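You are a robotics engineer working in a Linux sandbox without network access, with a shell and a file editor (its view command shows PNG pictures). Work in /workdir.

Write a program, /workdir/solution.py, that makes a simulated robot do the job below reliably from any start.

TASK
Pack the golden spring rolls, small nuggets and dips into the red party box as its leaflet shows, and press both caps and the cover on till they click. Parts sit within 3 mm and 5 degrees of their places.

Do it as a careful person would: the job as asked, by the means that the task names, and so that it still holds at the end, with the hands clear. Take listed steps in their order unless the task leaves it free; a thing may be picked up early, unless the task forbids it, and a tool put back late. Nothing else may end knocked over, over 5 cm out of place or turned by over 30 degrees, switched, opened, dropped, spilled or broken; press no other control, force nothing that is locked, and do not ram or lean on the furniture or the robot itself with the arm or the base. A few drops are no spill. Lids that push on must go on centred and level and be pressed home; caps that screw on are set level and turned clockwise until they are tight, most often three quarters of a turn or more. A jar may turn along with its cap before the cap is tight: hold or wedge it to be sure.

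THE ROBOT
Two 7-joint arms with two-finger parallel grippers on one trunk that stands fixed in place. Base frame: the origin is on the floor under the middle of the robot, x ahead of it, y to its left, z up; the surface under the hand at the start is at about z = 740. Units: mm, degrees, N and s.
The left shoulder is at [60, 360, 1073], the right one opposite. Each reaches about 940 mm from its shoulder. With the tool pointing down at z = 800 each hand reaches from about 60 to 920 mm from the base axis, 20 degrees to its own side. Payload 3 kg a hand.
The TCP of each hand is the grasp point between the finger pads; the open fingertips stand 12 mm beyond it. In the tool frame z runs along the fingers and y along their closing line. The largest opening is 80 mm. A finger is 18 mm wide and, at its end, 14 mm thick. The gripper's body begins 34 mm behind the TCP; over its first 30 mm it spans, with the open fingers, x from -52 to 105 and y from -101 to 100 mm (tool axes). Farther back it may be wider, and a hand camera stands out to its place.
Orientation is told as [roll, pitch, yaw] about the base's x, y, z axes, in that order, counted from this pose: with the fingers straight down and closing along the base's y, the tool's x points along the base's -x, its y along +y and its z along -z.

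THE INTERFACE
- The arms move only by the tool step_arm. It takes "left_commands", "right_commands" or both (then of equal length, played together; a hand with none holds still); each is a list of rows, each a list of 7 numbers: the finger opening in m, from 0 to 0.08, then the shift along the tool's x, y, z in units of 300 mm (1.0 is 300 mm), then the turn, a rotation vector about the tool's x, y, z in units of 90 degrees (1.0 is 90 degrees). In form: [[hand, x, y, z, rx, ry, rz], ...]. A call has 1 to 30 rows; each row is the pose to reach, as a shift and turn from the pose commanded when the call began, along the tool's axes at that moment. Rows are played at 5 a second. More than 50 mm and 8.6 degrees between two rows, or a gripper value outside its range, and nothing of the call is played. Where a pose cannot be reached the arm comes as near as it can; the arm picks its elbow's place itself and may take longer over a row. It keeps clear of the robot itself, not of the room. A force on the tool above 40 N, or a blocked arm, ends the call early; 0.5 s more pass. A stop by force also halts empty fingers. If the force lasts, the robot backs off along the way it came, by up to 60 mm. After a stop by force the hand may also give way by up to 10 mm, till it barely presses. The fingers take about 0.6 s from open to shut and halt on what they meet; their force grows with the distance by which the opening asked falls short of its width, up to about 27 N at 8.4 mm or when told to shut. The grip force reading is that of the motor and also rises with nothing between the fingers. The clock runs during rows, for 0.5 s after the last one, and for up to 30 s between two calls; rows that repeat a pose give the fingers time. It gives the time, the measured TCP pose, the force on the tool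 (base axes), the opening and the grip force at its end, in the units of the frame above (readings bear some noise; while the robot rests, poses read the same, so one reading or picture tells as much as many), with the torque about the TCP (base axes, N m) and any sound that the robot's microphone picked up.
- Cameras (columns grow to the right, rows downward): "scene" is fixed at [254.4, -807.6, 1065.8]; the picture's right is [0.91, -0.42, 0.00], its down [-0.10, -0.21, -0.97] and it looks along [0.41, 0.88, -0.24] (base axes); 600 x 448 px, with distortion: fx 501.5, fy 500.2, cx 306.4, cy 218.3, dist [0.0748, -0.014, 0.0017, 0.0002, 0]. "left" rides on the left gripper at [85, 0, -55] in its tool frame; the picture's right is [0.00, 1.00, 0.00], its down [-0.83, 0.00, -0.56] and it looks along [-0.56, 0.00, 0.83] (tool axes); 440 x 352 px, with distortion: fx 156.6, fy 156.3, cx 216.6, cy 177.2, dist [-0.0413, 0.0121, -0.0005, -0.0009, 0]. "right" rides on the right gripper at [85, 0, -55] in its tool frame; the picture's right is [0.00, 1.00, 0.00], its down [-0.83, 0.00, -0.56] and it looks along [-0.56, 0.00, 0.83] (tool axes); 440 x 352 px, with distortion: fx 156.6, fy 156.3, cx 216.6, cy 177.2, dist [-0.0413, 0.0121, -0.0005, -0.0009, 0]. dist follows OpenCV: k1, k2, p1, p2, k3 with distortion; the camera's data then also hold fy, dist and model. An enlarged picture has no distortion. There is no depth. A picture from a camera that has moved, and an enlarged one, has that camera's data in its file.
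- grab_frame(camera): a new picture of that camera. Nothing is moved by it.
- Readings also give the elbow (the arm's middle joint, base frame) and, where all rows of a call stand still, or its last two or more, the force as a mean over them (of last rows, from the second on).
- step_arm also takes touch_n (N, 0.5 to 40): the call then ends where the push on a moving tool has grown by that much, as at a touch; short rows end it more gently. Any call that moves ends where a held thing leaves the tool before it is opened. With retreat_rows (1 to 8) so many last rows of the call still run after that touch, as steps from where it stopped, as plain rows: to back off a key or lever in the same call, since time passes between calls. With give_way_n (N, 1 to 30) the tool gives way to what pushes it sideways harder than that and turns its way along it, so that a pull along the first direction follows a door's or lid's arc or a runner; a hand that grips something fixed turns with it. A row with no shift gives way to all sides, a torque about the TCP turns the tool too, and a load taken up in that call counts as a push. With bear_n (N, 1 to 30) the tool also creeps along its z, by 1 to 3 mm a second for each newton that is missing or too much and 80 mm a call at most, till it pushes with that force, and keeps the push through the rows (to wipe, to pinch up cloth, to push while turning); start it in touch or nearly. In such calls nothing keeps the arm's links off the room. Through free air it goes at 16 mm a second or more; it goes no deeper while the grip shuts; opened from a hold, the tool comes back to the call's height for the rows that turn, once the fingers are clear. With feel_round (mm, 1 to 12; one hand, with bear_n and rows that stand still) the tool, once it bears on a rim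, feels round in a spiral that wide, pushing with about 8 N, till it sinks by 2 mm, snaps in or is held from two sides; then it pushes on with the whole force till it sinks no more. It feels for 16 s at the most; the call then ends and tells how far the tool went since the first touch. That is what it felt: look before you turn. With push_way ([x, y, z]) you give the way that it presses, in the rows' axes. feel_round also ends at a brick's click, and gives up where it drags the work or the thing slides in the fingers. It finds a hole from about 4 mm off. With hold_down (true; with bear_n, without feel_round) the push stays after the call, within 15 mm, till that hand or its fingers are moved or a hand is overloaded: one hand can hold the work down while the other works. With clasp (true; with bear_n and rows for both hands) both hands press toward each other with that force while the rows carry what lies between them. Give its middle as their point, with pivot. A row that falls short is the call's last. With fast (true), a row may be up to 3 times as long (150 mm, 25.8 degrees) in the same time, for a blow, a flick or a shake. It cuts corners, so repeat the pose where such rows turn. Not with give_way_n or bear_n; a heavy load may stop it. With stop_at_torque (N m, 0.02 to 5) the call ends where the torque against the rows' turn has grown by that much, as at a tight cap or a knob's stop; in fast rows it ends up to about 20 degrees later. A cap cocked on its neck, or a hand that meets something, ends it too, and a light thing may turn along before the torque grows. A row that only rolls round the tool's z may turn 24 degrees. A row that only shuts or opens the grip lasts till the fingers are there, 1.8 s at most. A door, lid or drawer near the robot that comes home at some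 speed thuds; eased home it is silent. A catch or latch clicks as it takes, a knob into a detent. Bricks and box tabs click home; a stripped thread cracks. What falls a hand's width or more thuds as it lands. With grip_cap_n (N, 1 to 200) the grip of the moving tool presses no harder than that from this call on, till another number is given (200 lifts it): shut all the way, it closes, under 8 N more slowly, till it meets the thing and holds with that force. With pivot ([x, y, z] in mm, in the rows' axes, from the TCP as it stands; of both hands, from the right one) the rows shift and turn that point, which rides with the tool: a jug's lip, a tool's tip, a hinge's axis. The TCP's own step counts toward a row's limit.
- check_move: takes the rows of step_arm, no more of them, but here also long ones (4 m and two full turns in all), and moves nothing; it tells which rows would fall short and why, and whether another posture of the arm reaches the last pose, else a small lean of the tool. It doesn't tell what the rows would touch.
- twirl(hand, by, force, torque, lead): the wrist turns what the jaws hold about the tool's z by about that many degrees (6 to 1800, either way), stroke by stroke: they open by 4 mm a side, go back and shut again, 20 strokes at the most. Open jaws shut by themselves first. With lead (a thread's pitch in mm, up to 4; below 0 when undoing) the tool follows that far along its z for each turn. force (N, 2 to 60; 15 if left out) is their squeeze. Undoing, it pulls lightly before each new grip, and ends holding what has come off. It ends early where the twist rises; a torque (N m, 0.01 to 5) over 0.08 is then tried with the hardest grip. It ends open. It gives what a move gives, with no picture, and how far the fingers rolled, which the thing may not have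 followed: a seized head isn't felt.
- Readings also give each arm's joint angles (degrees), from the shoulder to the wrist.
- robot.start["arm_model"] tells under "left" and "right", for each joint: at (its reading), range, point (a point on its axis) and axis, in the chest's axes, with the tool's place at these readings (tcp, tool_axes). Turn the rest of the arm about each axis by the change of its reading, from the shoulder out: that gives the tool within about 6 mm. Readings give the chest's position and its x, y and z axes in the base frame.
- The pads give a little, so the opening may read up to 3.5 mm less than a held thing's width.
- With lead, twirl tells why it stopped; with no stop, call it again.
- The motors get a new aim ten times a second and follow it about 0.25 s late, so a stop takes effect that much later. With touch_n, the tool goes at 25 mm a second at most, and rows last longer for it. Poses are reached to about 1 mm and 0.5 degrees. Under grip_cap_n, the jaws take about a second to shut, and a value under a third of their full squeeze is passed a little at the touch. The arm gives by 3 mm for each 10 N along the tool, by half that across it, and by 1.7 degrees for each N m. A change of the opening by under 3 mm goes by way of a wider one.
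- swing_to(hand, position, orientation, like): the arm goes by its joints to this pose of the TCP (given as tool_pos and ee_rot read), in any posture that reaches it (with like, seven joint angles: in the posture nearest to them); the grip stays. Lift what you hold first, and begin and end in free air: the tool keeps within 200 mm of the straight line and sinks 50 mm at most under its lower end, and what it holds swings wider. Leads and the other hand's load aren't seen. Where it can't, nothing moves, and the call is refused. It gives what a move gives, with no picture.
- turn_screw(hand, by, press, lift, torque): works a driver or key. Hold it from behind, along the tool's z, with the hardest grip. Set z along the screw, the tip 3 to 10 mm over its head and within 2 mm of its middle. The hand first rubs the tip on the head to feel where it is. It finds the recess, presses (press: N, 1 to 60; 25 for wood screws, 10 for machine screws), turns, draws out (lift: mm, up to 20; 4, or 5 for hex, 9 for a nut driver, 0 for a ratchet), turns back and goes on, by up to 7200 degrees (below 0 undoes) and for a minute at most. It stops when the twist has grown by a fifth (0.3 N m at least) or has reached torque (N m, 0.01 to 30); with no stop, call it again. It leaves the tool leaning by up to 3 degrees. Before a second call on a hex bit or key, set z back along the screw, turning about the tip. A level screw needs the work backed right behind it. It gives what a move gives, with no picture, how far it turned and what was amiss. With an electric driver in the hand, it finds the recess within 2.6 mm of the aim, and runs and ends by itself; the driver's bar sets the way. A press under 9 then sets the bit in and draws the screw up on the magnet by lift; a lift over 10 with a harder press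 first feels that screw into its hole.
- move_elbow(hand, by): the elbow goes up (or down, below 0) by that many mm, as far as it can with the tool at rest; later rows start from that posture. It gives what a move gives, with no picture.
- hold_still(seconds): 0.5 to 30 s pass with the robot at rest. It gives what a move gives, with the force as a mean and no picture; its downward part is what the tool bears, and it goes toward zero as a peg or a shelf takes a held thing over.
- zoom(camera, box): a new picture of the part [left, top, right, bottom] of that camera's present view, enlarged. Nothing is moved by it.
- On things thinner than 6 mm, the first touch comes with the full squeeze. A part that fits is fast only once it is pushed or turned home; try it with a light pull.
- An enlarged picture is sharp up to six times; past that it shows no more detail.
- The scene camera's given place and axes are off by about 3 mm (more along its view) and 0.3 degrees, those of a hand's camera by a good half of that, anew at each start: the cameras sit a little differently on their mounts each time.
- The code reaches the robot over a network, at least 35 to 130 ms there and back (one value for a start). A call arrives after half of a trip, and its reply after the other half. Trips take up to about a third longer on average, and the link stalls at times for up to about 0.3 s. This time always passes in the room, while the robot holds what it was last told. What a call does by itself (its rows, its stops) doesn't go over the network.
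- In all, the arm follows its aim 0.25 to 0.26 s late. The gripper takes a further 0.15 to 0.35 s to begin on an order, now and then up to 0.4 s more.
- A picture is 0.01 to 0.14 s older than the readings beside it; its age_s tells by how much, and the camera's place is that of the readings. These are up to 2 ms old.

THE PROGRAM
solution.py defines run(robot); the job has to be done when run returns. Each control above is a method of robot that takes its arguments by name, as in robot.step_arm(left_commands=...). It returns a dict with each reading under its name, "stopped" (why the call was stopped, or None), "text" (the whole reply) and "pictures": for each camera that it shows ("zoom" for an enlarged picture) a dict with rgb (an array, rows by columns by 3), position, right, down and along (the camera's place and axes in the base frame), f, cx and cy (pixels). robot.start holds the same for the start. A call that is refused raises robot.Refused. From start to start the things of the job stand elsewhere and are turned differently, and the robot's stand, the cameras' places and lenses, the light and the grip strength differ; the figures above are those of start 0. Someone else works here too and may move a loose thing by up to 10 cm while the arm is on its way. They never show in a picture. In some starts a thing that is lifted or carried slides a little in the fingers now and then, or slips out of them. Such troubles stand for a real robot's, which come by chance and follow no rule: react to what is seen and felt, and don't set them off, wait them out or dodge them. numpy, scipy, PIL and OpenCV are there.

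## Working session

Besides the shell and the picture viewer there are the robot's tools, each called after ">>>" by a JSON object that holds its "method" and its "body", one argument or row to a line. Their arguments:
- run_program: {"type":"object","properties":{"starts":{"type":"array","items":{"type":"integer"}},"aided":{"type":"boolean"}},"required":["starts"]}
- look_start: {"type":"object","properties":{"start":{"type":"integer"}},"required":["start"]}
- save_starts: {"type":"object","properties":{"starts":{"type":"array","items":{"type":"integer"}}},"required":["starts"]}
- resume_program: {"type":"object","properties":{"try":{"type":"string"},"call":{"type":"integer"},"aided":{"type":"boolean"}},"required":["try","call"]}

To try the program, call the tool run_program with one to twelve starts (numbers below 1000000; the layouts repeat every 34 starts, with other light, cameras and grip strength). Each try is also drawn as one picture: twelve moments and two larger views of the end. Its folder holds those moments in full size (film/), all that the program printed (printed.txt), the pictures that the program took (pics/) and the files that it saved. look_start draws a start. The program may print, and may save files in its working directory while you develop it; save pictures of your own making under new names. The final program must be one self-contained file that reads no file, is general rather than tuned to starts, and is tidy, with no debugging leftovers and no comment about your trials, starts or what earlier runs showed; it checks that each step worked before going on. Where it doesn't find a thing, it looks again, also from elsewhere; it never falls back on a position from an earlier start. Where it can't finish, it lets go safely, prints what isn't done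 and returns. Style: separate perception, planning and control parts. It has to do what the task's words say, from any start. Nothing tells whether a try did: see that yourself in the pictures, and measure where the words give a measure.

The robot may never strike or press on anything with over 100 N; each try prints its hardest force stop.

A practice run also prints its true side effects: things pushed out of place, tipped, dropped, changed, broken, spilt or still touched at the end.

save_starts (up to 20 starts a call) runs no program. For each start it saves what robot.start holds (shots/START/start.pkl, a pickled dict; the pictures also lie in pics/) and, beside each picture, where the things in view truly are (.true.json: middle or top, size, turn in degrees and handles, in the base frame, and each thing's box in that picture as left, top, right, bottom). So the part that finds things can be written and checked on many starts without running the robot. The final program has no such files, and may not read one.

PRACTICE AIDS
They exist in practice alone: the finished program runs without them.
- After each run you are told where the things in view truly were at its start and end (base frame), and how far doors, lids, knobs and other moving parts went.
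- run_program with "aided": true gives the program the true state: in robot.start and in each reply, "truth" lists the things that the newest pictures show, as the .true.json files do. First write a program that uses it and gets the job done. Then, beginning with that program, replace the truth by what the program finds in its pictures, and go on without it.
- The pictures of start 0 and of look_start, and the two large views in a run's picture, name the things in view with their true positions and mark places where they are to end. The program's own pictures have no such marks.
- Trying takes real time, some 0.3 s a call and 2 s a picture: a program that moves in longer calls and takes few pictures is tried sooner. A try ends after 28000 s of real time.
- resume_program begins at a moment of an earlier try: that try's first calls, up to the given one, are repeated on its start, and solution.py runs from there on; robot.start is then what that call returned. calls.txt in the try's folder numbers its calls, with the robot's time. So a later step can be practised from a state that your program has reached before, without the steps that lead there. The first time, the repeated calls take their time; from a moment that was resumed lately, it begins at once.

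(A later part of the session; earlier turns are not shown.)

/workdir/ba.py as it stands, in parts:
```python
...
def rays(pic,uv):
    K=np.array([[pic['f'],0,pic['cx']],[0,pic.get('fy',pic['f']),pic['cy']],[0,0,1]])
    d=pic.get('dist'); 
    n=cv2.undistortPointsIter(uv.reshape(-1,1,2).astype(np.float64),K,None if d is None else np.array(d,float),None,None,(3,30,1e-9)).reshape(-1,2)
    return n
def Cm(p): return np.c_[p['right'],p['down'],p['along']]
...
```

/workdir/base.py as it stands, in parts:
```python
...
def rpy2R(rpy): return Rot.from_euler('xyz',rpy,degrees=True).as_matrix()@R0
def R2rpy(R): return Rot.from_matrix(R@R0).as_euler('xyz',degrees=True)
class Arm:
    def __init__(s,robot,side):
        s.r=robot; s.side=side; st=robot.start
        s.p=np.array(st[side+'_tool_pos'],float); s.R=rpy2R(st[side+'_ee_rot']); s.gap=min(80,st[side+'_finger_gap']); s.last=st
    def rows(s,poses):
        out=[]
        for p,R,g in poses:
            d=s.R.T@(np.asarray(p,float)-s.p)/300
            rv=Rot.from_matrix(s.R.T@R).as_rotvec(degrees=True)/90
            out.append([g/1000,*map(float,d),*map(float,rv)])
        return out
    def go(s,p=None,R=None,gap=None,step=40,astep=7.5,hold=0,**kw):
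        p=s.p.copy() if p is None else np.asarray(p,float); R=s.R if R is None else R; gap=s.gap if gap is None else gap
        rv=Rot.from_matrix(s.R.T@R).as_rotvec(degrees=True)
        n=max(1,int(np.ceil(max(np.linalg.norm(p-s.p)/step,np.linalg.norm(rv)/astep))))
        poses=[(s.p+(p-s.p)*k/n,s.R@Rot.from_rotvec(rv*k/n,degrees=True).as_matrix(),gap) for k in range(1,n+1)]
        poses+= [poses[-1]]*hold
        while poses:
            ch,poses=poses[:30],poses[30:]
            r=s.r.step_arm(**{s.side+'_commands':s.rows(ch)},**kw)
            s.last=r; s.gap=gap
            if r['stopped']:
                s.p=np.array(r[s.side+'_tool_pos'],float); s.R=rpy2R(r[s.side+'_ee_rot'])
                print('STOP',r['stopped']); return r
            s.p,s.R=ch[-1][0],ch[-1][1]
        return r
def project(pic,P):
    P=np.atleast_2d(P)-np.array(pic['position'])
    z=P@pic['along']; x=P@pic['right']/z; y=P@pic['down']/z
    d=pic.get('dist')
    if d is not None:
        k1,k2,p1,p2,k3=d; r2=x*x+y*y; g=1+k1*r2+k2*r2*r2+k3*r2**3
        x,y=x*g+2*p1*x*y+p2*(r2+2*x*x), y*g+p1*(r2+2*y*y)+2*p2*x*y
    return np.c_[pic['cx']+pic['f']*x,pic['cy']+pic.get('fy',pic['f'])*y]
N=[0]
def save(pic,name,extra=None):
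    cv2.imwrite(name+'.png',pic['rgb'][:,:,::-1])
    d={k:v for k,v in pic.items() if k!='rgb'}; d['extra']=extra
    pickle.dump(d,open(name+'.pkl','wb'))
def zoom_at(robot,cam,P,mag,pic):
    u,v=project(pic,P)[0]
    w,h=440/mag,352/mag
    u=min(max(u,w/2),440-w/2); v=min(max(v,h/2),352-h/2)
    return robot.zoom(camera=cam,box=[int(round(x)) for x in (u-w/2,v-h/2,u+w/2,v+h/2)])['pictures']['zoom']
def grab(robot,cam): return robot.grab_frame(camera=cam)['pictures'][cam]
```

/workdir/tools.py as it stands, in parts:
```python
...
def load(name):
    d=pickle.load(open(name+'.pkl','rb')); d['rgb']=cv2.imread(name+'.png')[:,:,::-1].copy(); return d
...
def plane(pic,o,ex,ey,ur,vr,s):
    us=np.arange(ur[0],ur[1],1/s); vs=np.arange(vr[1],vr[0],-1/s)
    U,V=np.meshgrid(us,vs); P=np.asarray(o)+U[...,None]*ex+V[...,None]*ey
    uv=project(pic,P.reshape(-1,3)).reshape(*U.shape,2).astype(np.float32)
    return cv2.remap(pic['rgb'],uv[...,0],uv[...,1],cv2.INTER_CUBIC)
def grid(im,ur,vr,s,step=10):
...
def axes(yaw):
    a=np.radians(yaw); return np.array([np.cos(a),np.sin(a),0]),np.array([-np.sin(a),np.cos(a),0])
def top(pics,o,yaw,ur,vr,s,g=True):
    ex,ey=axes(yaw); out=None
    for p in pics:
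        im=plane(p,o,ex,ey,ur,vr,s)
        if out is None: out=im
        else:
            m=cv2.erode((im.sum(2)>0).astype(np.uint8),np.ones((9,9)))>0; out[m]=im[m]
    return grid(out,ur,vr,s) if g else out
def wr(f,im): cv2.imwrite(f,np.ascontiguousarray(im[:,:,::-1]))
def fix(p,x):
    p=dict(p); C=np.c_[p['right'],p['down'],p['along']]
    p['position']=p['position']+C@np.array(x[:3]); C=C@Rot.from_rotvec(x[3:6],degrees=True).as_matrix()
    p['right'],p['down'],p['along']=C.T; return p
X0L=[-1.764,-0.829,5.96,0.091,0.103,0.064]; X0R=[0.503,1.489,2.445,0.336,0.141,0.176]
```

View /workdir/viz/a.png

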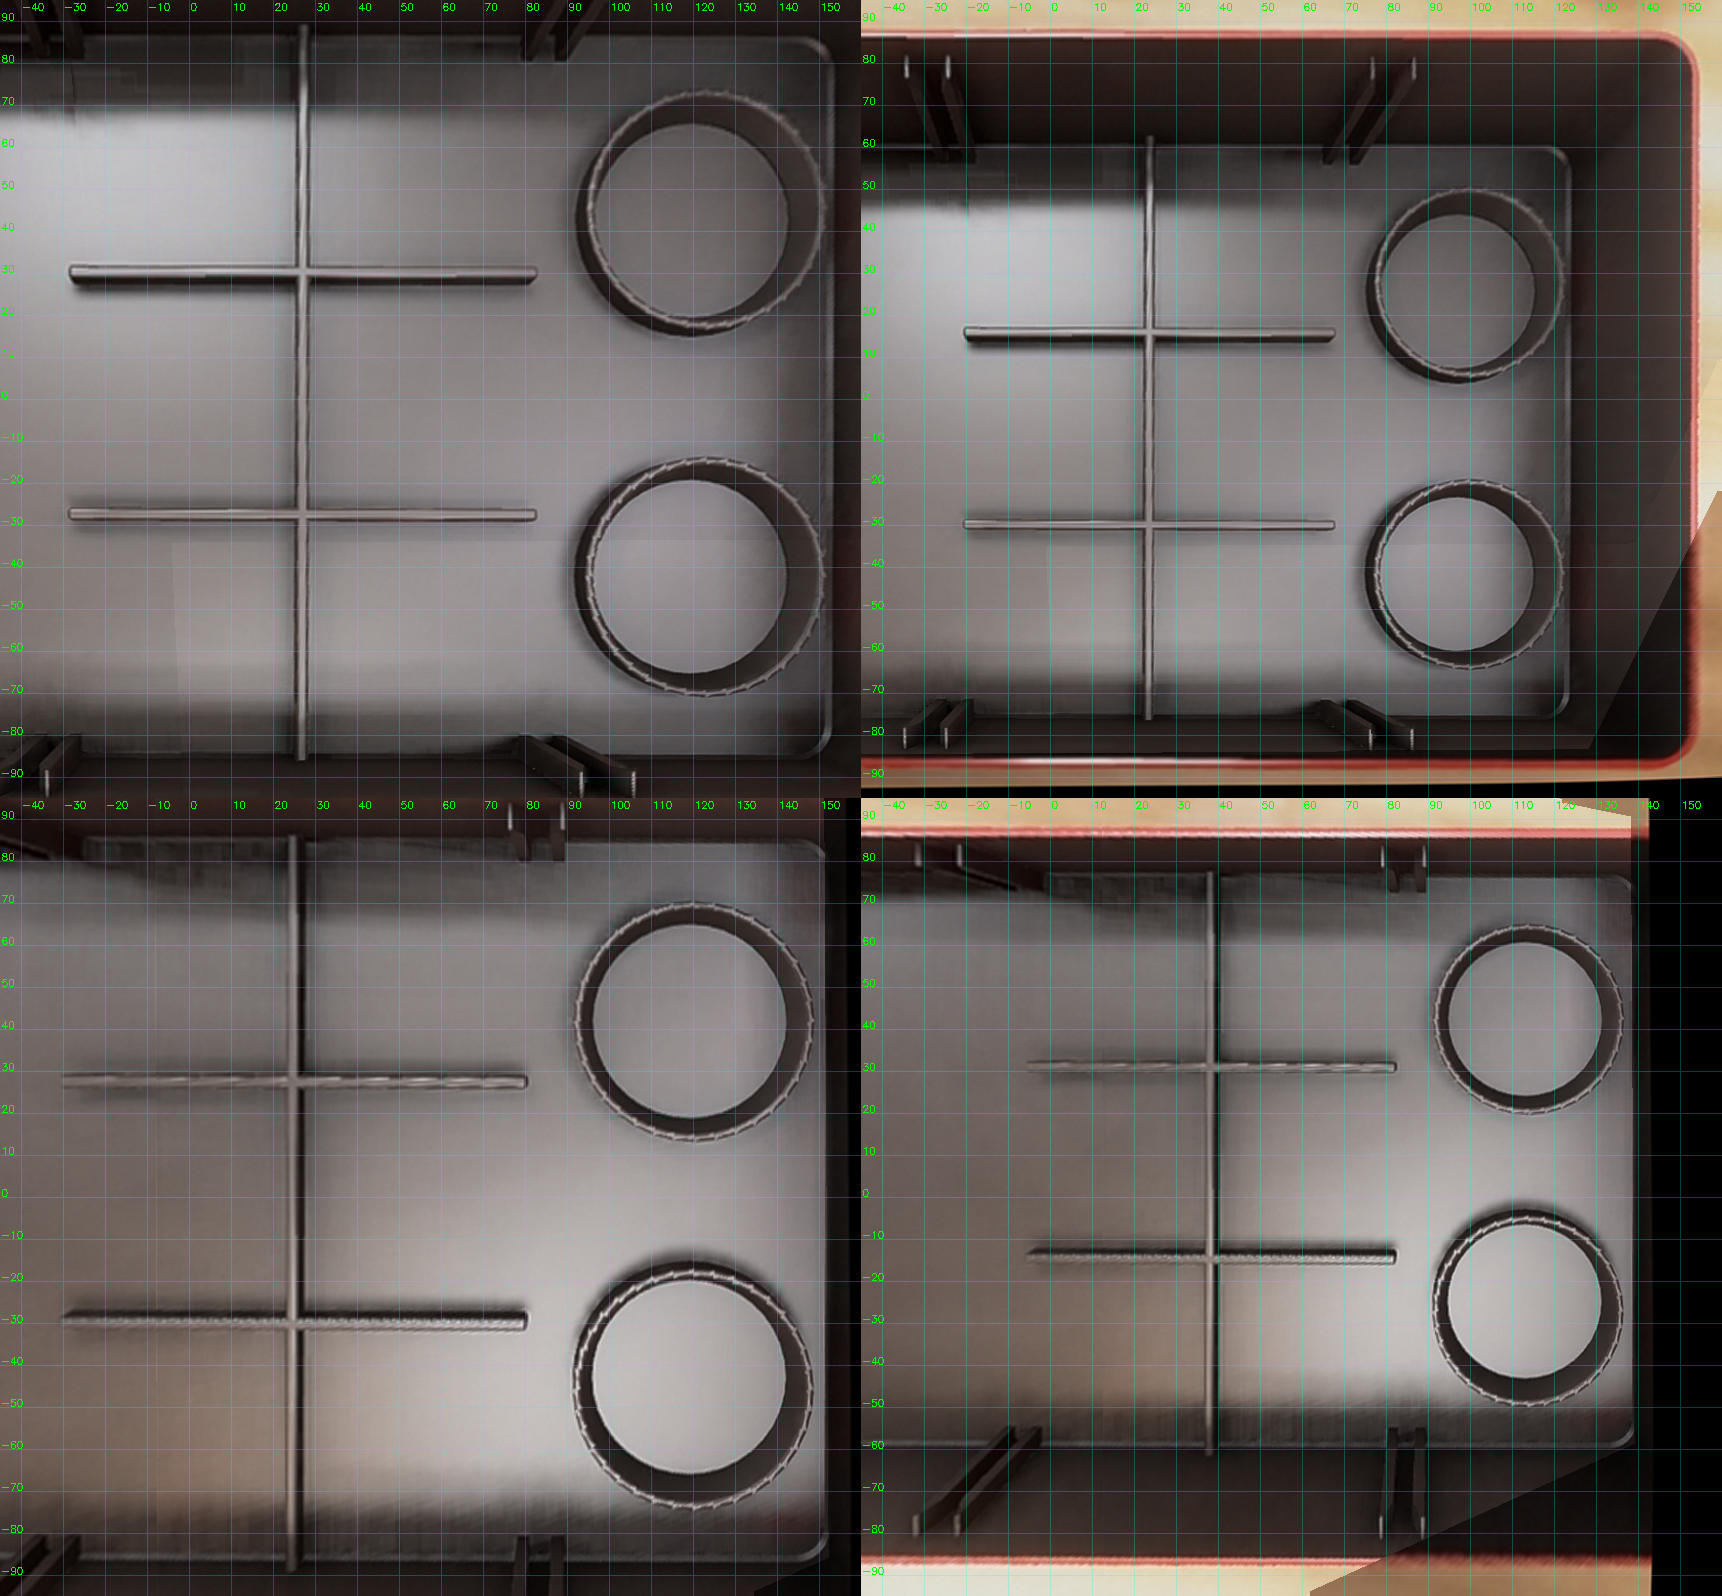

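```bash
cd /workdir; python3 - <<'EOF'
from tools import *
d='runs/004_start0/'
def P(*ns,x=X0L): return [fix(load(d+n),x) for n in ns]
def side(pics,o,yaw,ur,vr,s):
    ex,ey=axes(yaw); out=None
    for p in pics:
        im=plane(p,o,ex,np.array([0,0,1.]),ur,vr,s)
        if out is None: out=im
        else:
            m=cv2.erode((im.sum(2)>0).astype(np.uint8),np.ones((9,9)))>0; out[m]=im[m]
    return grid(out,ur,vr,s)
s=4.5
ex,ey=axes(-12)
a=side(P('div','div_1','div_2','div_0'),np.array([546,310,740])-2*ey,-12,(-95,95),(-10,60),s)
b=top(P('divb','divb_1','divb_0'),[549,325,790],-12,(-95,95),(-35,35),s)
c=top(P('divb','divb_1','divb_0'),[549,325,760],-12,(-95,95),(-35,35),s)
ex,ey=axes(3)
e=side(P('rack','rack_0','rack_1'),np.array([751,271,740])+26*ex,93,(-95,95),(-20,50),s)
f=top(P('rack','rack_0','rack_1'),[751,271,742],93,(-95,95),(-65,65),s)
g=top(P('rack','rack_0','rack_1'),[751,271,758],93,(-95,95),(-65,65),s)
wr('viz/a.png',np.vstack([np.hstack([a,b]),np.hstack([c,e]),np.hstack([f,g])]))
EOF
```

```text
(no output)
```

View /workdir/viz/a.png

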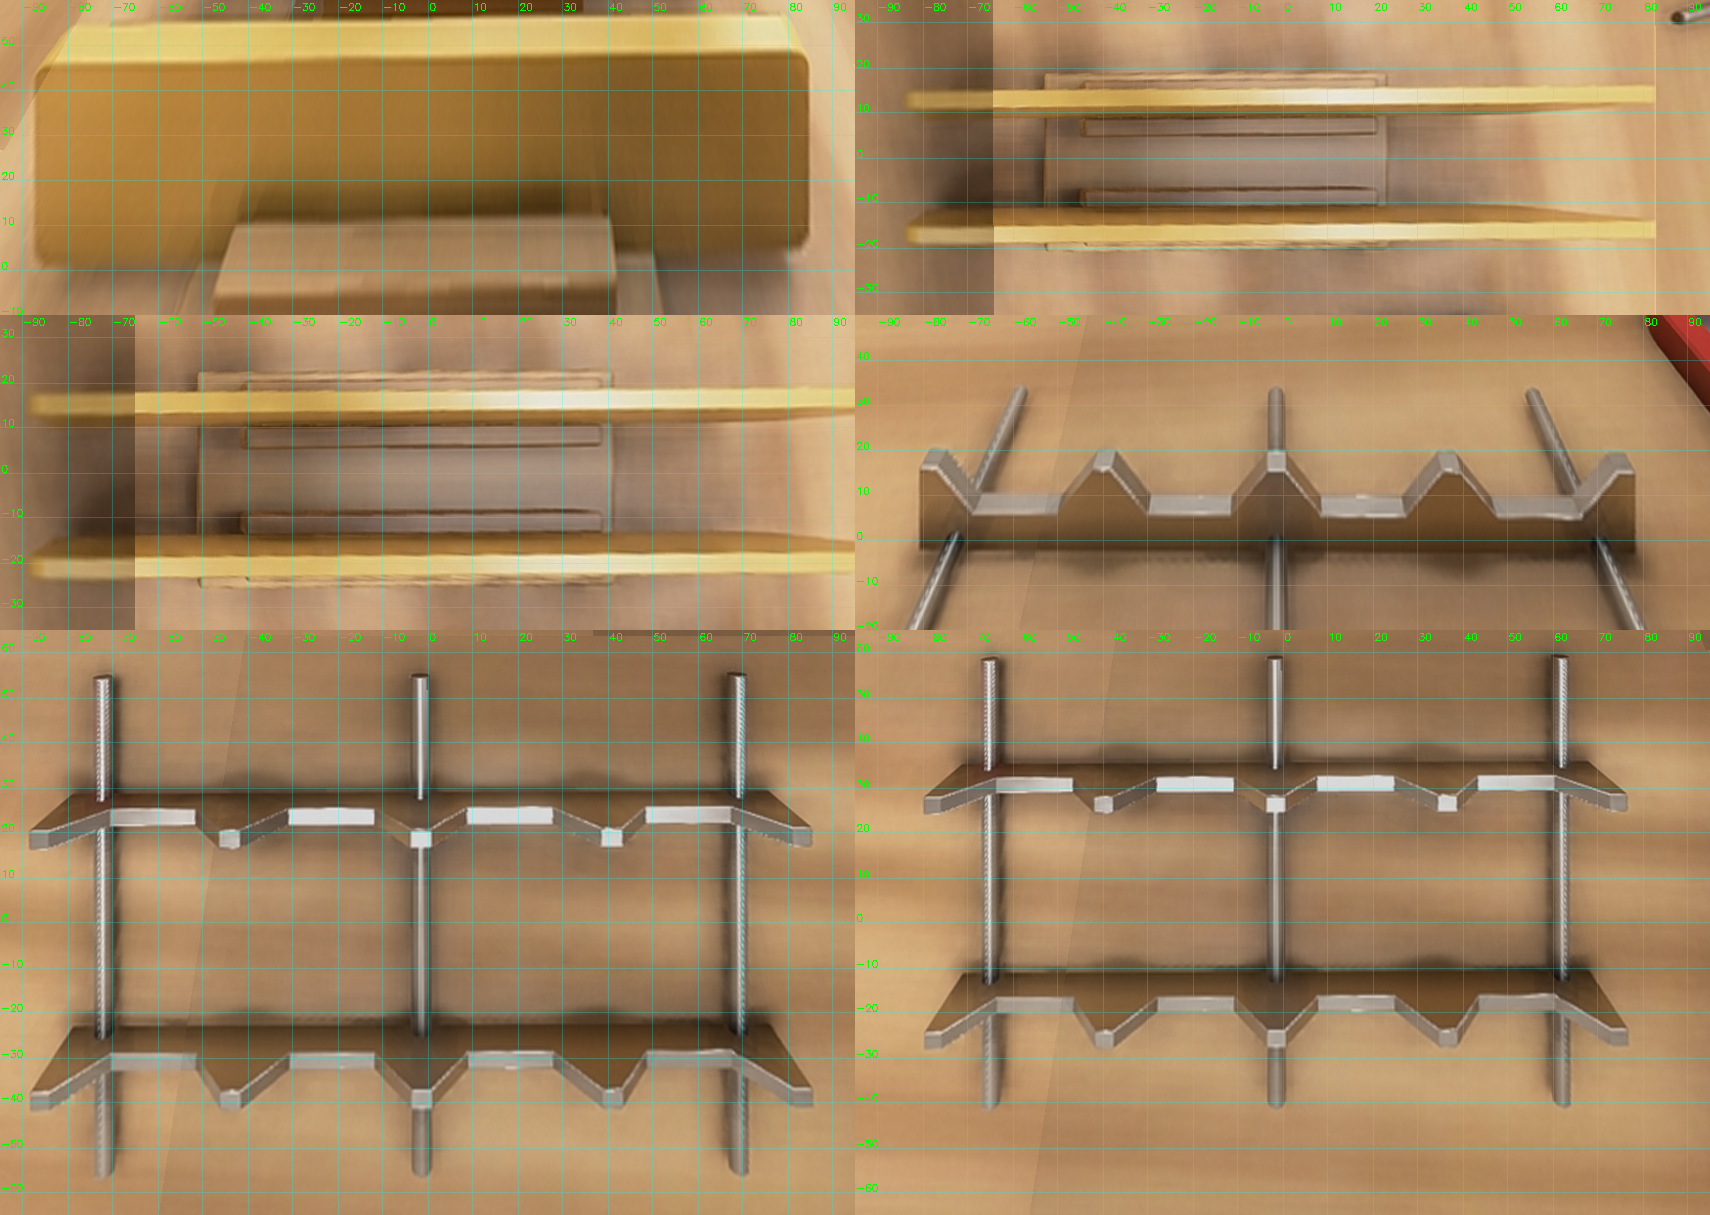

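```bash
cd /workdir; python3 - <<'EOF'
s=open('base.py').read()
a=s.index('class Arm'); b=s.index('def project')
s=s[:a]+'''class Arm:
    def __init__(s,robot,side):
        s.r=robot; s.side=side; s.take(robot.start); s.gap=min(80,s.width)
    def take(s,r):
        s.last=r; k=s.side
        s.p=np.array(r[k+'_tool_pos'],float); s.R=rpy2R(r[k+'_ee_rot']); s.width=r[k+'_finger_gap']; s.F=np.array(r[k+'_force']); s.T=np.array(r[k+'_wrist_torque']); s.gf=r[k+'_gripper_force']
    def rows(s,poses):
        out=[]
        for p,R,g in poses:
            d=s.R.T@(np.asarray(p,float)-s.p)/300
            rv=Rot.from_matrix(s.R.T@R).as_rotvec(degrees=True)/90
            out.append([g/1000,*map(float,d),*map(float,rv)])
        return out
    def go(s,p=None,R=None,gap=None,step=40,astep=7.5,hold=0,tag=None,**kw):
        p=s.p.copy() if p is None else np.asarray(p,float); R=s.R if R is None else R; gap=s.gap if gap is None else gap
        while True:
            rv=Rot.from_matrix(s.R.T@R).as_rotvec(degrees=True)
            n=max(1,int(np.ceil(max(np.linalg.norm(p-s.p)/step,np.linalg.norm(rv)/astep))))
            poses=[(s.p+(p-s.p)*k/n,s.R@Rot.from_rotvec(rv*k/n,degrees=True).as_matrix(),gap) for k in range(1,n+1)]
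            poses+= [poses[-1]]*hold
            r=s.r.step_arm(**{s.side+'_commands':s.rows(poses[:30])},**kw)
            s.take(r); s.gap=gap
            if r['stopped'] or n<=30 or np.linalg.norm(poses[29][0]-s.p)>5: break
        e=s.p-p; er=Rot.from_matrix(s.R@R.T).as_rotvec(degrees=True)
        extra={k:v for k,v in r.items() if not k.startswith(('left','right','chest')) and k not in('t','text','pictures','truth','stopped')}
        odd=[l for l in r['text'].split('\\n') if not l.startswith(('left_','right_','chest','t: ','left joints','right joints'))]
        if tag or odd or r['stopped']: print('%s %s t=%.1f p'%(s.side[0],tag,r['t']),s.p,'e',e.round(1),er.round(1),'F',s.F,'T',s.T,'w',s.width,'gf',s.gf,odd)
        return r
    def rel(s,d,**kw): return s.go(s.p+np.array(d,float),**kw)
    def still(s,t=0.5,tag=None):
        r=s.r.hold_still(seconds=t); s.take(r)
        if tag: print(tag,s.p,'F',s.F,'T',s.T,'w',s.width,'gf',s.gf)
        return r
def Y(yaw,pitch=0,roll=0): return rpy2R([roll,pitch,yaw])
'''+s[b:]
s=s.replace("w,h=440/mag,352/mag","H,W=pic['rgb'].shape[:2]; w,h=W/mag,H/mag").replace("440-w/2","W-w/2").replace("352-h/2","H-h/2")
open('base.py','w').write(s)
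EOF
cat base.py > solution.py; cat >> solution.py <<'EOF'
def run(robot):
    L=Arm(robot,'left'); Rr=Arm(robot,'right')
    sc=robot.start['pictures']['scene']
    P=np.array([450,-400,1000.]); d=P-sc['position']; yaw=np.degrees(np.arctan2(d[1],d[0]))
    P[2]=1060
    k=0
    for y_,g in ((yaw-180,30),(yaw-90,30),(yaw-135,60)):
        Rr.go(P,Y(y_),gap=g,hold=3,tag='f'); Rr.go(P,Y(y_),tag='f2'); Rr.still(tag='s')
        save(zoom_at(robot,'scene',P+[0,0,12],6,sc),'f%d'%k,(Rr.p,Rr.R,Rr.width)); 
        save(zoom_at(robot,'scene',P+[0,0,40],2.2,sc),'g%d'%k,(Rr.p,Rr.R,Rr.width)); k+=1
    Rr.go([450,-500,1000],Y(0),tag='park')
    for y_ in (0,90,-90,180,-179):
      for P in ([570,210,800],[570,0,800],[600,-200,800],[820,-150,790],[760,200,790],[640,500,790]):
        for A in (L,Rr):
            R=Y(y_); rows=A.rows([(np.array([P[0],P[1],950]),Y(y_/2),80),(np.array(P),R,80)])
            print(A.side,y_,P,robot.check_move(**{A.side+'_commands':rows})['text'][:250])
    L.go([640,-190,900],Y(0),tag='far')
    L.go([640,-190,900],Y(-90),tag='far')
    L.go([640,-190,900],Y(-170),tag='far')
    L.go([640,100,900],Y(-90),tag='far')
    L.go([640,100,850],Y(-90),tag='far')
    L.go([640,100,850],Y(0),tag='far')
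    L.go([640,100,850],Y(0),tag='again')
    L.rel([0.5,0,0],tag='small');L.rel([0.5,0,0],tag='small');L.rel([0,0.5,0],tag='small');L.rel([0,0,-.5],tag='small')
    L.still(2,tag='s')
EOF
```

```text
(no output)
```

>>> {"method": "run_program", "body": {
  "starts": [0],
  "aided": true
}}

```text
start 0: the program ran to its end; ended at 44 s after 88 calls; force stops 0; side effects: none; picture: runs/006_start0/film.png
truly, at the start (base frame, mm): party box middle [557.0, 101.0, 766.0], turned -81.0 degrees; gold divider middle [552.0, 340.0, 768.0], turned -102.0 degrees; gold divider middle [546.0, 310.0, 768.0], turned -102.0 degrees; roll rack middle [751.0, 271.0, 749.0], turned 3.0 degrees; golden spring roll middle [503.0, -166.0, 755.0], turned 13.0 degrees; golden spring roll middle [515.0, -213.0, 755.0], turned 8.0 degrees; golden spring roll middle [520.0, -261.0, 755.0], turned 12.0 degrees; golden spring roll middle [532.0, -307.0, 755.0], turned 7.0 degrees; small nugget middle [601.0, -157.0, 754.0], turned 18.0 degrees; small nugget middle [612.0, -220.0, 754.0], turned 0.0 degrees; small nugget middle [624.0, -283.0, 754.0], turned 14.0 degrees; small nugget middle [668.0, -145.0, 754.0], turned 4.0 degrees; small nugget middle [679.0, -208.0, 754.0], turned 22.0 degrees; small nugget middle [691.0, -271.0, 754.0], turned 7.0 degrees; chili dip cup middle [725.0, 114.0, 756.0], turned -82.0 degrees; mustard dip cup middle [739.0, -35.0, 756.0], turned -117.0 degrees
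truly, at the end (base frame, mm): party box middle [557.0, 101.0, 766.0], turned -81.0 degrees; gold divider middle [552.0, 340.0, 768.0], turned -102.0 degrees; gold divider middle [546.0, 310.0, 768.0], turned -102.0 degrees; roll rack middle [751.0, 271.0, 749.0], turned 3.0 degrees; golden spring roll middle [503.0, -166.0, 755.0], turned 13.0 degrees; golden spring roll middle [515.0, -213.0, 755.0], turned 8.0 degrees; golden spring roll middle [520.0, -261.0, 755.0], turned 12.0 degrees; golden spring roll middle [532.0, -307.0, 755.0], turned 7.0 degrees; small nugget middle [601.0, -157.0, 754.0], turned 18.0 degrees; small nugget middle [612.0, -220.0, 754.0], turned 0.0 degrees; small nugget middle [624.0, -283.0, 754.0], turned 14.0 degrees; small nugget middle [668.0, -145.0, 754.0], turned 4.0 degrees; small nugget middle [679.0, -208.0, 754.0], turned 22.0 degrees; small nugget middle [691.0, -271.0, 754.0], turned 7.0 degrees; chili dip cup middle [725.0, 114.0, 756.0], turned -82.0 degrees; mustard dip cup middle [739.0, -35.0, 756.0], turned -117.0 degrees
hand would fall short: row 2 (row 2: joint 7 at its end (1 is at the shoulder); short by 54.0 mm and 32.0 degrees; another posture of the arm reaches the last pose)
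left -179 [820, -150, 790] left hand would fall short: row 1, 2 (row 1: the arm is stretched; short by 130.0 mm and 31.0 degrees; no clear posture reaches the last pose from here)
right -179 [820, -150, 790] right hand would fall short: row 2 (row 2: joint 7 at its end (1 is at the shoulder); short by 100.0 mm and 57.0 degrees; another posture of the arm reaches the last pose)
left -179 [760, 200, 790] every row is in reach
right -179 [760, 200, 790] right hand would fall short: row 1, 2 (row 1: the arm would meet the other arm; short by 168.0 mm and 20.0 degrees; no clear posture reaches the last pose from here)
left -179 [640, 500, 790] every row is in reach
right -179 [640, 500, 790] right hand would fall short: row 1, 2 (row 1: the arm would meet the other arm; short by 488.0 mm and 43.0 degrees; no clear posture reaches the last pose from here)
l far t=24.5 p [ 639.7 -190.6  899.6] e [-0.3 -0.6 -0.4] [0.1 0.  0. ] F [ 0.  -0.4 -0.1] T [ 0.02 -0.03 -0.01] w 80.0 gf 0.0 []
l far t=27.7 p [ 640.9 -189.6  901.1] e [0.9 0.4 1.1] [-0.1  0.2 -0.2] F [-0.2  0.5 -0.1] T [0.02 0.   0.04] w 80.0 gf 0.1 []
l far t=30.5 p [ 639.4 -190.   899. ] e [-0.6  0.  -1. ] [ 0.2 -0.1  0.1] F [-0.5  0.  -0.1] T [ 0.    0.03 -0.01] w 80.0 gf 0.2 []
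l far t=33.2 p [638.7  99.6 899.4] e [-1.3 -0.4 -0.6] [-0.3 -0.1  0.1] F [ 0.4  0.  -0.8] T [0.06 0.03 0.02] w 80.0 gf 0.1 []
l far t=34.2 p [640.8 101.  850.3] e [0.8 1.  0.3] [-0.2 -0.  -0. ] F [-0.9 -0.2  0.8] T [0.06 0.   0.05] w 80.0 gf 0.1 []
l far t=37.3 p [640.3  99.5 850.1] e [ 0.3 -0.5  0.1] [0.  0.  0.3] F [-0.1 -0.6 -0.3] T [-0.02  0.01  0.02] w 80.0 gf 0.1 []
l again t=38.1 p [639.6 100.  850.1] e [-0.4  0.   0.1] [ 0.   0.  -0.4] F [0.  0.1 0.6] T [ 0.02 -0.01  0.02] w 80.0 gf 0.1 []
l small t=38.9 p [640.6  99.6 849.2] e [ 0.5 -0.4 -0.9] [ 0.1  0.1 -0. ] F [ 0.   0.5 -0.3] T [-0.04  0.   -0.02] w 80.0 gf 0.1 []
l small t=39.6 p [640.6  99.5 849.4] e [-0.5 -0.1  0.2] [-0.  -0.1 -0. ] F [ 0.2  0.3 -0.5] T [-0.02 -0.01  0.  ] w 80.0 gf 0.1 []
l small t=40.4 p [641.1 100.5 849.7] e [0.5 0.5 0.3] [0. 0. 0.] F [ 0.4 -0.6  0.5] T [0.01 0.04 0.01] w 80.0 gf 0.0 []
l small t=41.1 p [640.8 100.4 848.4] e [-0.3 -0.1 -0.8] [0. 0. 0.] F [-0.3  0.  -0.1] T [ 0.01 -0.01  0.01] w 80.0 gf 0.1 []
s [640.8 100.4 848.5] F [-0.1  0.2 -0.1] T [ 0.01  0.   -0.03] w 80.0 gf 0.0
```

```bash
cd /workdir; grep -v "meet the other" runs/006_start0/printed.txt | cut -c1-190 | grep -v "in reach" | head -30;  python3 - <<'EOF'
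from tools import *
d='runs/006_start0/'
out=[]
for k,ax in ((0,1),(1,0),(2,1)):
    f=load(d+'f%d'%k); g=load(d+'g%d'%k); p,R,w=f['extra']; print(w)
    a=grid(plane(f,p,R[:,ax],-R[:,2],(-45,45),(-20,50),6.4),(-45,45),(-20,50),6.4,5)
    b=grid(plane(g,p,R[:,ax],-R[:,2],(-120,120),(-30,140),2.4),(-120,120),(-30,140),2.4,20)
    out.append(np.vstack([a[:,:576],b[:,:576]]))
wr('viz/a.png',np.hstack(out))
EOF
```

```text
r f t=4.4 p [ 449.3 -399.7 1060.5] e [-0.7  0.3  0.5] [-0.  -0.1  0. ] F [0.3 0.7 0.7] T [-0.01  0.03 -0.01] w 29.7 gf 0.0 []
r f2 t=5.2 p [ 450.4 -400.2 1059.6] e [ 0.4 -0.2 -0.4] [-0.  -0.1  0.1] F [ 0.1  0.1 -0.2] T [ 0.02  0.02 -0.03] w 29.7 gf 0.1 []
s [ 450.3 -400.2 1059.7] F [ 0.1 -0.6 -0.2] T [-0.01  0.03  0.02] w 29.7 gf 0.2
r f t=9.9 p [ 450.3 -400.  1059.6] e [ 0.3  0.  -0.4] [0.  0.1 0. ] F [-0.1  0.2 -0.1] T [ 0.   -0.02 -0.02] w 29.7 gf 0.0 []
r f2 t=10.7 p [ 450.3 -400.  1059.6] e [ 0.3  0.  -0.4] [0.  0.1 0. ] F [-0.2  0.8  0.6] T [0.01 0.01 0.01] w 29.7 gf 0.0 []
s [ 450.3 -400.  1059.6] F [-0.2 -0.7 -0.7] T [ 0.03 -0.01  0.  ] w 29.7 gf 0.1
r f t=14.6 p [ 449.5 -399.9 1060.2] e [-0.5  0.1  0.2] [-0.   0.1 -0.3] F [-0.1 -0.2  0.2] T [-0.01  0.01  0.02] w 59.8 gf 0.0 []
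r f2 t=15.4 p [ 449.5 -399.9 1060.2] e [-0.5  0.1  0.2] [-0.   0.1 -0.3] F [ 0.6 -0.2 -0.3] T [ 0.02 -0.01 -0.01] w 59.8 gf 0.1 []
s [ 449.5 -399.9 1060.2] F [ 0.4 -0.2 -0.2] T [ 0.01 -0.01  0.01] w 59.8 gf 0.1
r park t=19.2 p [ 451.9 -500.3  999.9] e [ 1.9 -0.3 -0.1] [ 0.3 -0.1  0.6] F [-0.2 -0.4 -0.6] T [-0.04  0.01  0.01] w 59.8 gf 0.1 []
left 0 [820, -150, 790] left hand would fall short: row 1, 2 (row 1: the arm is stretched; short by 131.0 mm and 0.0 degrees; no clear posture reaches the last pose from here)
left 90 [820, -150, 790] left hand would fall short: row 1, 2 (row 1: the arm is stretched; short by 131.0 mm and 16.0 degrees; no clear posture reaches the last pose from here)
left -90 [820, -150, 790] left hand would fall short: row 1, 2 (row 1: the arm is stretched; short by 129.0 mm and 15.0 degrees; no clear posture reaches the last pose from here)
left 180 [570, 210, 800] left hand would fall short: row 2 (row 2: joint 7 at its end (1 is at the shoulder); short by 50.0 mm and 31.0 degrees; another posture of the arm reaches the last p
left 180 [570, 0, 800] left hand would fall short: row 2 (row 2: joint 7 at its end (1 is at the shoulder); short by 92.0 mm and 56.0 degrees; another posture of the arm reaches the last pos
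left 180 [600, -200, 800] left hand would fall short: row 2 (row 2: joint 7 at its end (1 is at the shoulder); short by 144.0 mm and 86.0 degrees; another posture of the arm reaches the last
left 180 [820, -150, 790] left hand would fall short: row 1, 2 (row 1: the arm is stretched; short by 130.0 mm and 32.0 degrees; no clear posture reaches the last pose from here)
left 180 [760, 200, 790] left hand would fall short: row 2 (row 2: joint 7 at its end (1 is at the shoulder); short by 75.0 mm and 43.0 degrees; another posture of the arm reaches the last p
left 180 [640, 500, 790] left hand would fall short: row 2 (row 2: joint 7 at its end (1 is at the shoulder); short by 9.0 mm and 5.0 degrees; another posture of the arm reaches the last pos
right -179 [570, 0, 800] right hand would fall short: row 2 (row 2: joint 7 at its end (1 is at the shoulder); short by 90.0 mm and 55.0 degrees; another posture of the arm reaches the last 
right -179 [600, -200, 800] right hand would fall short: row 2 (row 2: joint 7 at its end (1 is at the shoulder); short by 54.0 mm and 32.0 degrees; another posture of the arm reaches the la
left -179 [820, -150, 790] left hand would fall short: row 1, 2 (row 1: the arm is stretched; short by 130.0 mm and 31.0 degrees; no clear posture reaches the last pose from here)
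right -179 [820, -150, 790] right hand would fall short: row 2 (row 2: joint 7 at its end (1 is at the shoulder); short by 100.0 mm and 57.0 degrees; another posture of the arm reaches the l
l far t=24.5 p [ 639.7 -190.6  899.6] e [-0.3 -0.6 -0.4] [0.1 0.  0. ] F [ 0.  -0.4 -0.1] T [ 0.02 -0.03 -0.01] w 80.0 gf 0.0 []
l far t=27.7 p [ 640.9 -189.6  901.1] e [0.9 0.4 1.1] [-0.1  0.2 -0.2] F [-0.2  0.5 -0.1] T [0.02 0.   0.04] w 80.0 gf 0.1 []
l far t=30.5 p [ 639.4 -190.   899. ] e [-0.6  0.  -1. ] [ 0.2 -0.1  0.1] F [-0.5  0.  -0.1] T [ 0.    0.03 -0.01] w 80.0 gf 0.2 []
l far t=33.2 p [638.7  99.6 899.4] e [-1.3 -0.4 -0.6] [-0.3 -0.1  0.1] F [ 0.4  0.  -0.8] T [0.06 0.03 0.02] w 80.0 gf 0.1 []
l far t=34.2 p [640.8 101.  850.3] e [0.8 1.  0.3] [-0.2 -0.  -0. ] F [-0.9 -0.2  0.8] T [0.06 0.   0.05] w 80.0 gf 0.1 []
l far t=37.3 p [640.3  99.5 850.1] e [ 0.3 -0.5  0.1] [0.  0.  0.3] F [-0.1 -0.6 -0.3] T [-0.02  0.01  0.02] w 80.0 gf 0.1 []
l again t=38.1 p [639.6 100.  850.1] e [-0.4  0.   0.1] [ 0.   0.  -0.4] F [0.  0.1 0.6] T [ 0.02 -0.01  0.02] w 80.0 gf 0.1 []
29.7
29.7
59.8
```

View /workdir/viz/a.png

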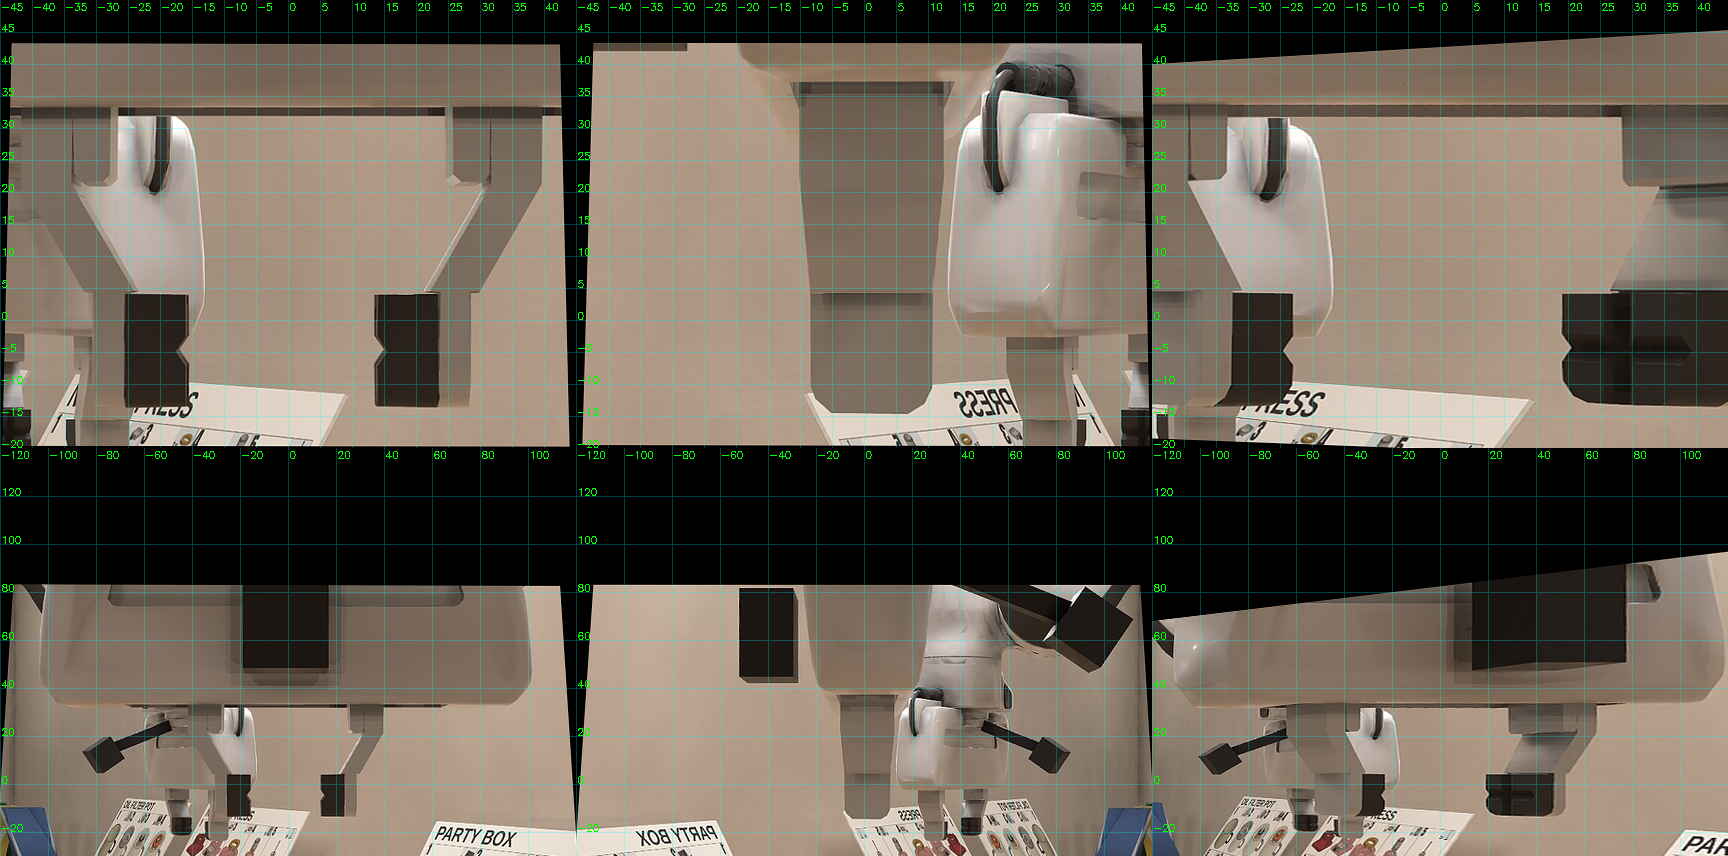

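```bash
cd /workdir; python3 - <<'EOF'
from tools import *
from ba import rays,Cm
import numpy as np
# triangulate leaflet features between runs 003 and 005
A=[load('runs/003_start0/z%d'%k) for k in (1,2,3,4)]; B=[load('runs/005_start0/lz%d'%k) for k in range(8)]
sift=cv2.SIFT_create()
PP=[]
for a in A:
  a=fix(a,X0L); ka,da=sift.detectAndCompute(cv2.cvtColor(cv2.resize(a['rgb'],None,fx=2,fy=2),7),None)
  for b in B:
    b=fix(b,X0L); kb,db=sift.detectAndCompute(cv2.cvtColor(b['rgb'],7),None)
    for m,n in cv2.BFMatcher().knnMatch(da,db,k=2):
        if m.distance<.6*n.distance:
            ra=np.r_[rays(a,(np.array(ka[m.queryIdx].pt)-.5)/2)[0],1]@Cm(a).T; rb=np.r_[rays(b,np.array(kb[m.trainIdx].pt))[0],1]@Cm(b).T
            t=np.linalg.lstsq(np.c_[ra,-rb],b['position']-a['position'],rcond=None)[0]
            pa=a['position']+t[0]*ra; pb=b['position']+t[1]*rb
            if np.linalg.norm(pa-pb)<.7: PP.append(pb)
PP=np.array(PP); print(len(PP))
best=None; rng=np.random.default_rng(0)
for _ in range(500):
    q=PP[rng.choice(len(PP),3)]; n=np.cross(q[1]-q[0],q[2]-q[0]); 
    if np.linalg.norm(n)<1: continue
    n/=np.linalg.norm(n); i=abs((PP-q[0])@n)<2
    if best is None or i.sum()>best.sum(): best=i
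Q=PP[best]; c=Q.mean(0); n=np.linalg.svd(Q-c)[2][2]; print(best.sum(),c,n,Q.min(0),Q.max(0))
for k in range(8):
    b=fix(B[k],X0L); r=np.r_[rays(b,np.array([220.,176]))[0],1]@Cm(b).T; print(k,b['position']+r*((c-b['position'])@n)/(r@n))
EOF
```

```text
509
442 [932.951 132.18  881.317] [ 0.866 -0.001 -0.501] [901.373 -83.714 826.54 ] [988.945 285.587 980.587]
0 [922.778 -20.923 864.146]
1 [922.84   66.697 864.015]
2 [922.911 153.695 863.903]
3 [922.966 242.132 863.757]
4 [965.503 -28.348 938.025]
5 [965.204  64.294 937.256]
6 [965.354 156.767 937.265]
7 [965.954 250.235 938.048]
```

```bash
cd /workdir; cat > leaf.py <<'EOF'
from tools import *
c=np.array([932.951,132.18,881.317]); eu=np.array([0,-1.,0]); ev=np.array([.5,0,.866])
B=[fix(load('runs/005_start0/lz%d'%k),X0L) for k in range(8)]
def panel(k,u0,v0,s=9):
    return plane(B[k],c,eu,ev,(u0-48,u0+48),(v0-33,v0+33),s)
if __name__=='__main__':
    ims=[panel(2,-26,-26),panel(6,-26,58),panel(3,-118,-26),panel(5,68,58)]
    wr('viz/a.png',np.vstack([np.hstack(ims[:2]),np.hstack(ims[2:])]))
EOF
python3 leaf.py
```

```text
(no output)
```

View /workdir/viz/a.png

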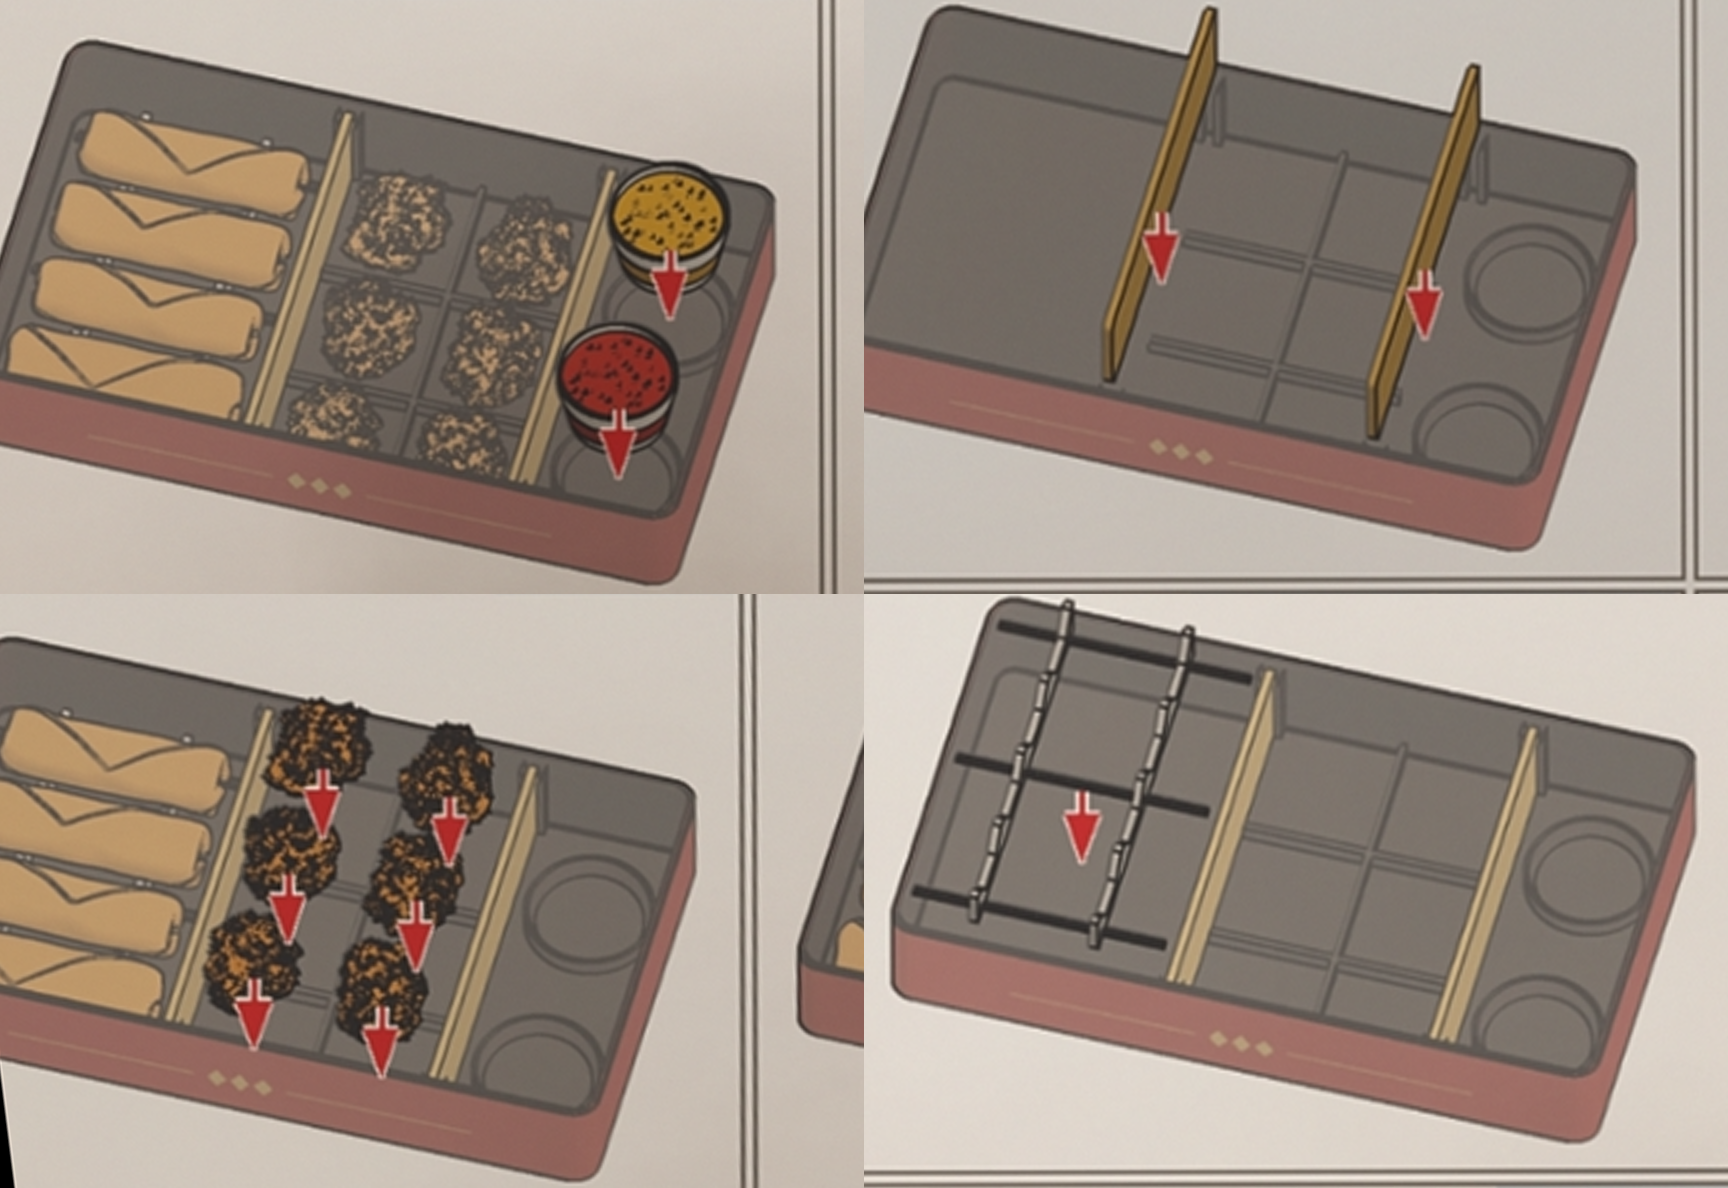

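```bash
cd /workdir; cat base.py > solution.py; cat >> solution.py <<'EOF'
def run(robot):
    L=Arm(robot,'left'); Rr=Arm(robot,'right')
    T={t['name']:t for t in robot.start['truth']}
    b=np.array(T['party box']['centre']); by=T['party box']['yaw']+90
    Rr.go([450,-450,1000],hold=1)
    for A,S in ((L,'L'),(Rr,'R')):
        views=[(0,0,0,950,30,0),(0,0,0,880,30,0),(0,0,0,860,-30,-40),(0,0,45,950,30,0),(0,0,90,980,-10,0),(0,0,-45,950,30,0),(0,0,-90,980,-10,0),(0,30,0,930,60,0),(0,-20,0,930,-50,0),(20,0,0,950,30,40),(-20,0,0,950,30,-40)]
        for i,(r_,p_,y_,z,fw,sd) in enumerate(views):
            R=rpy2R([r_,p_,y_+by]); c,s=np.cos(np.radians(y_+by)),np.sin(np.radians(y_+by))
            A.go([b[0]+c*fw-s*sd,b[1]+s*fw+c*sd,z],R,hold=2,tag='v%d'%i)
            ex=dict(p=A.p,R=A.R)
            p=grab(robot,A.side); save(p,'%s%d'%(S,i),ex)
            if i in(0,4,6): save(zoom_at(robot,A.side,b,1.8,p),'%s%dz'%(S,i),ex)
        P=np.array([400,150 if S=='L' else -100,800.])
        A.go([P[0],P[1],950],Y(0)); A.go(P,Y(0),hold=2)
        for g in (80,40,10):
            A.go(gap=g,hold=4,tag='g'); p=grab(robot,A.side); save(zoom_at(robot,A.side,A.p,2.5,p),'%sf%d'%(S,g),dict(p=A.p,R=A.R,w=A.width))
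        A.go([P[0],P[1],760],gap=0,hold=2,tag='pre')
        A.go([P[0],P[1],748],step=1,touch_n=3,tag='touch'); A.still(1,'after')
        p=grab(robot,A.side); print('cam',p['position'])
        A.rel([0,0,-1],hold=2,tag='more');A.rel([0,0,-1],hold=2,tag='more');A.rel([0,0,2],hold=2,tag='less')
        A.go([P[0],P[1],950],gap=80)
        A.go([450,450 if S=='L' else -450,1000])
EOF
```

```text
(no output)
```

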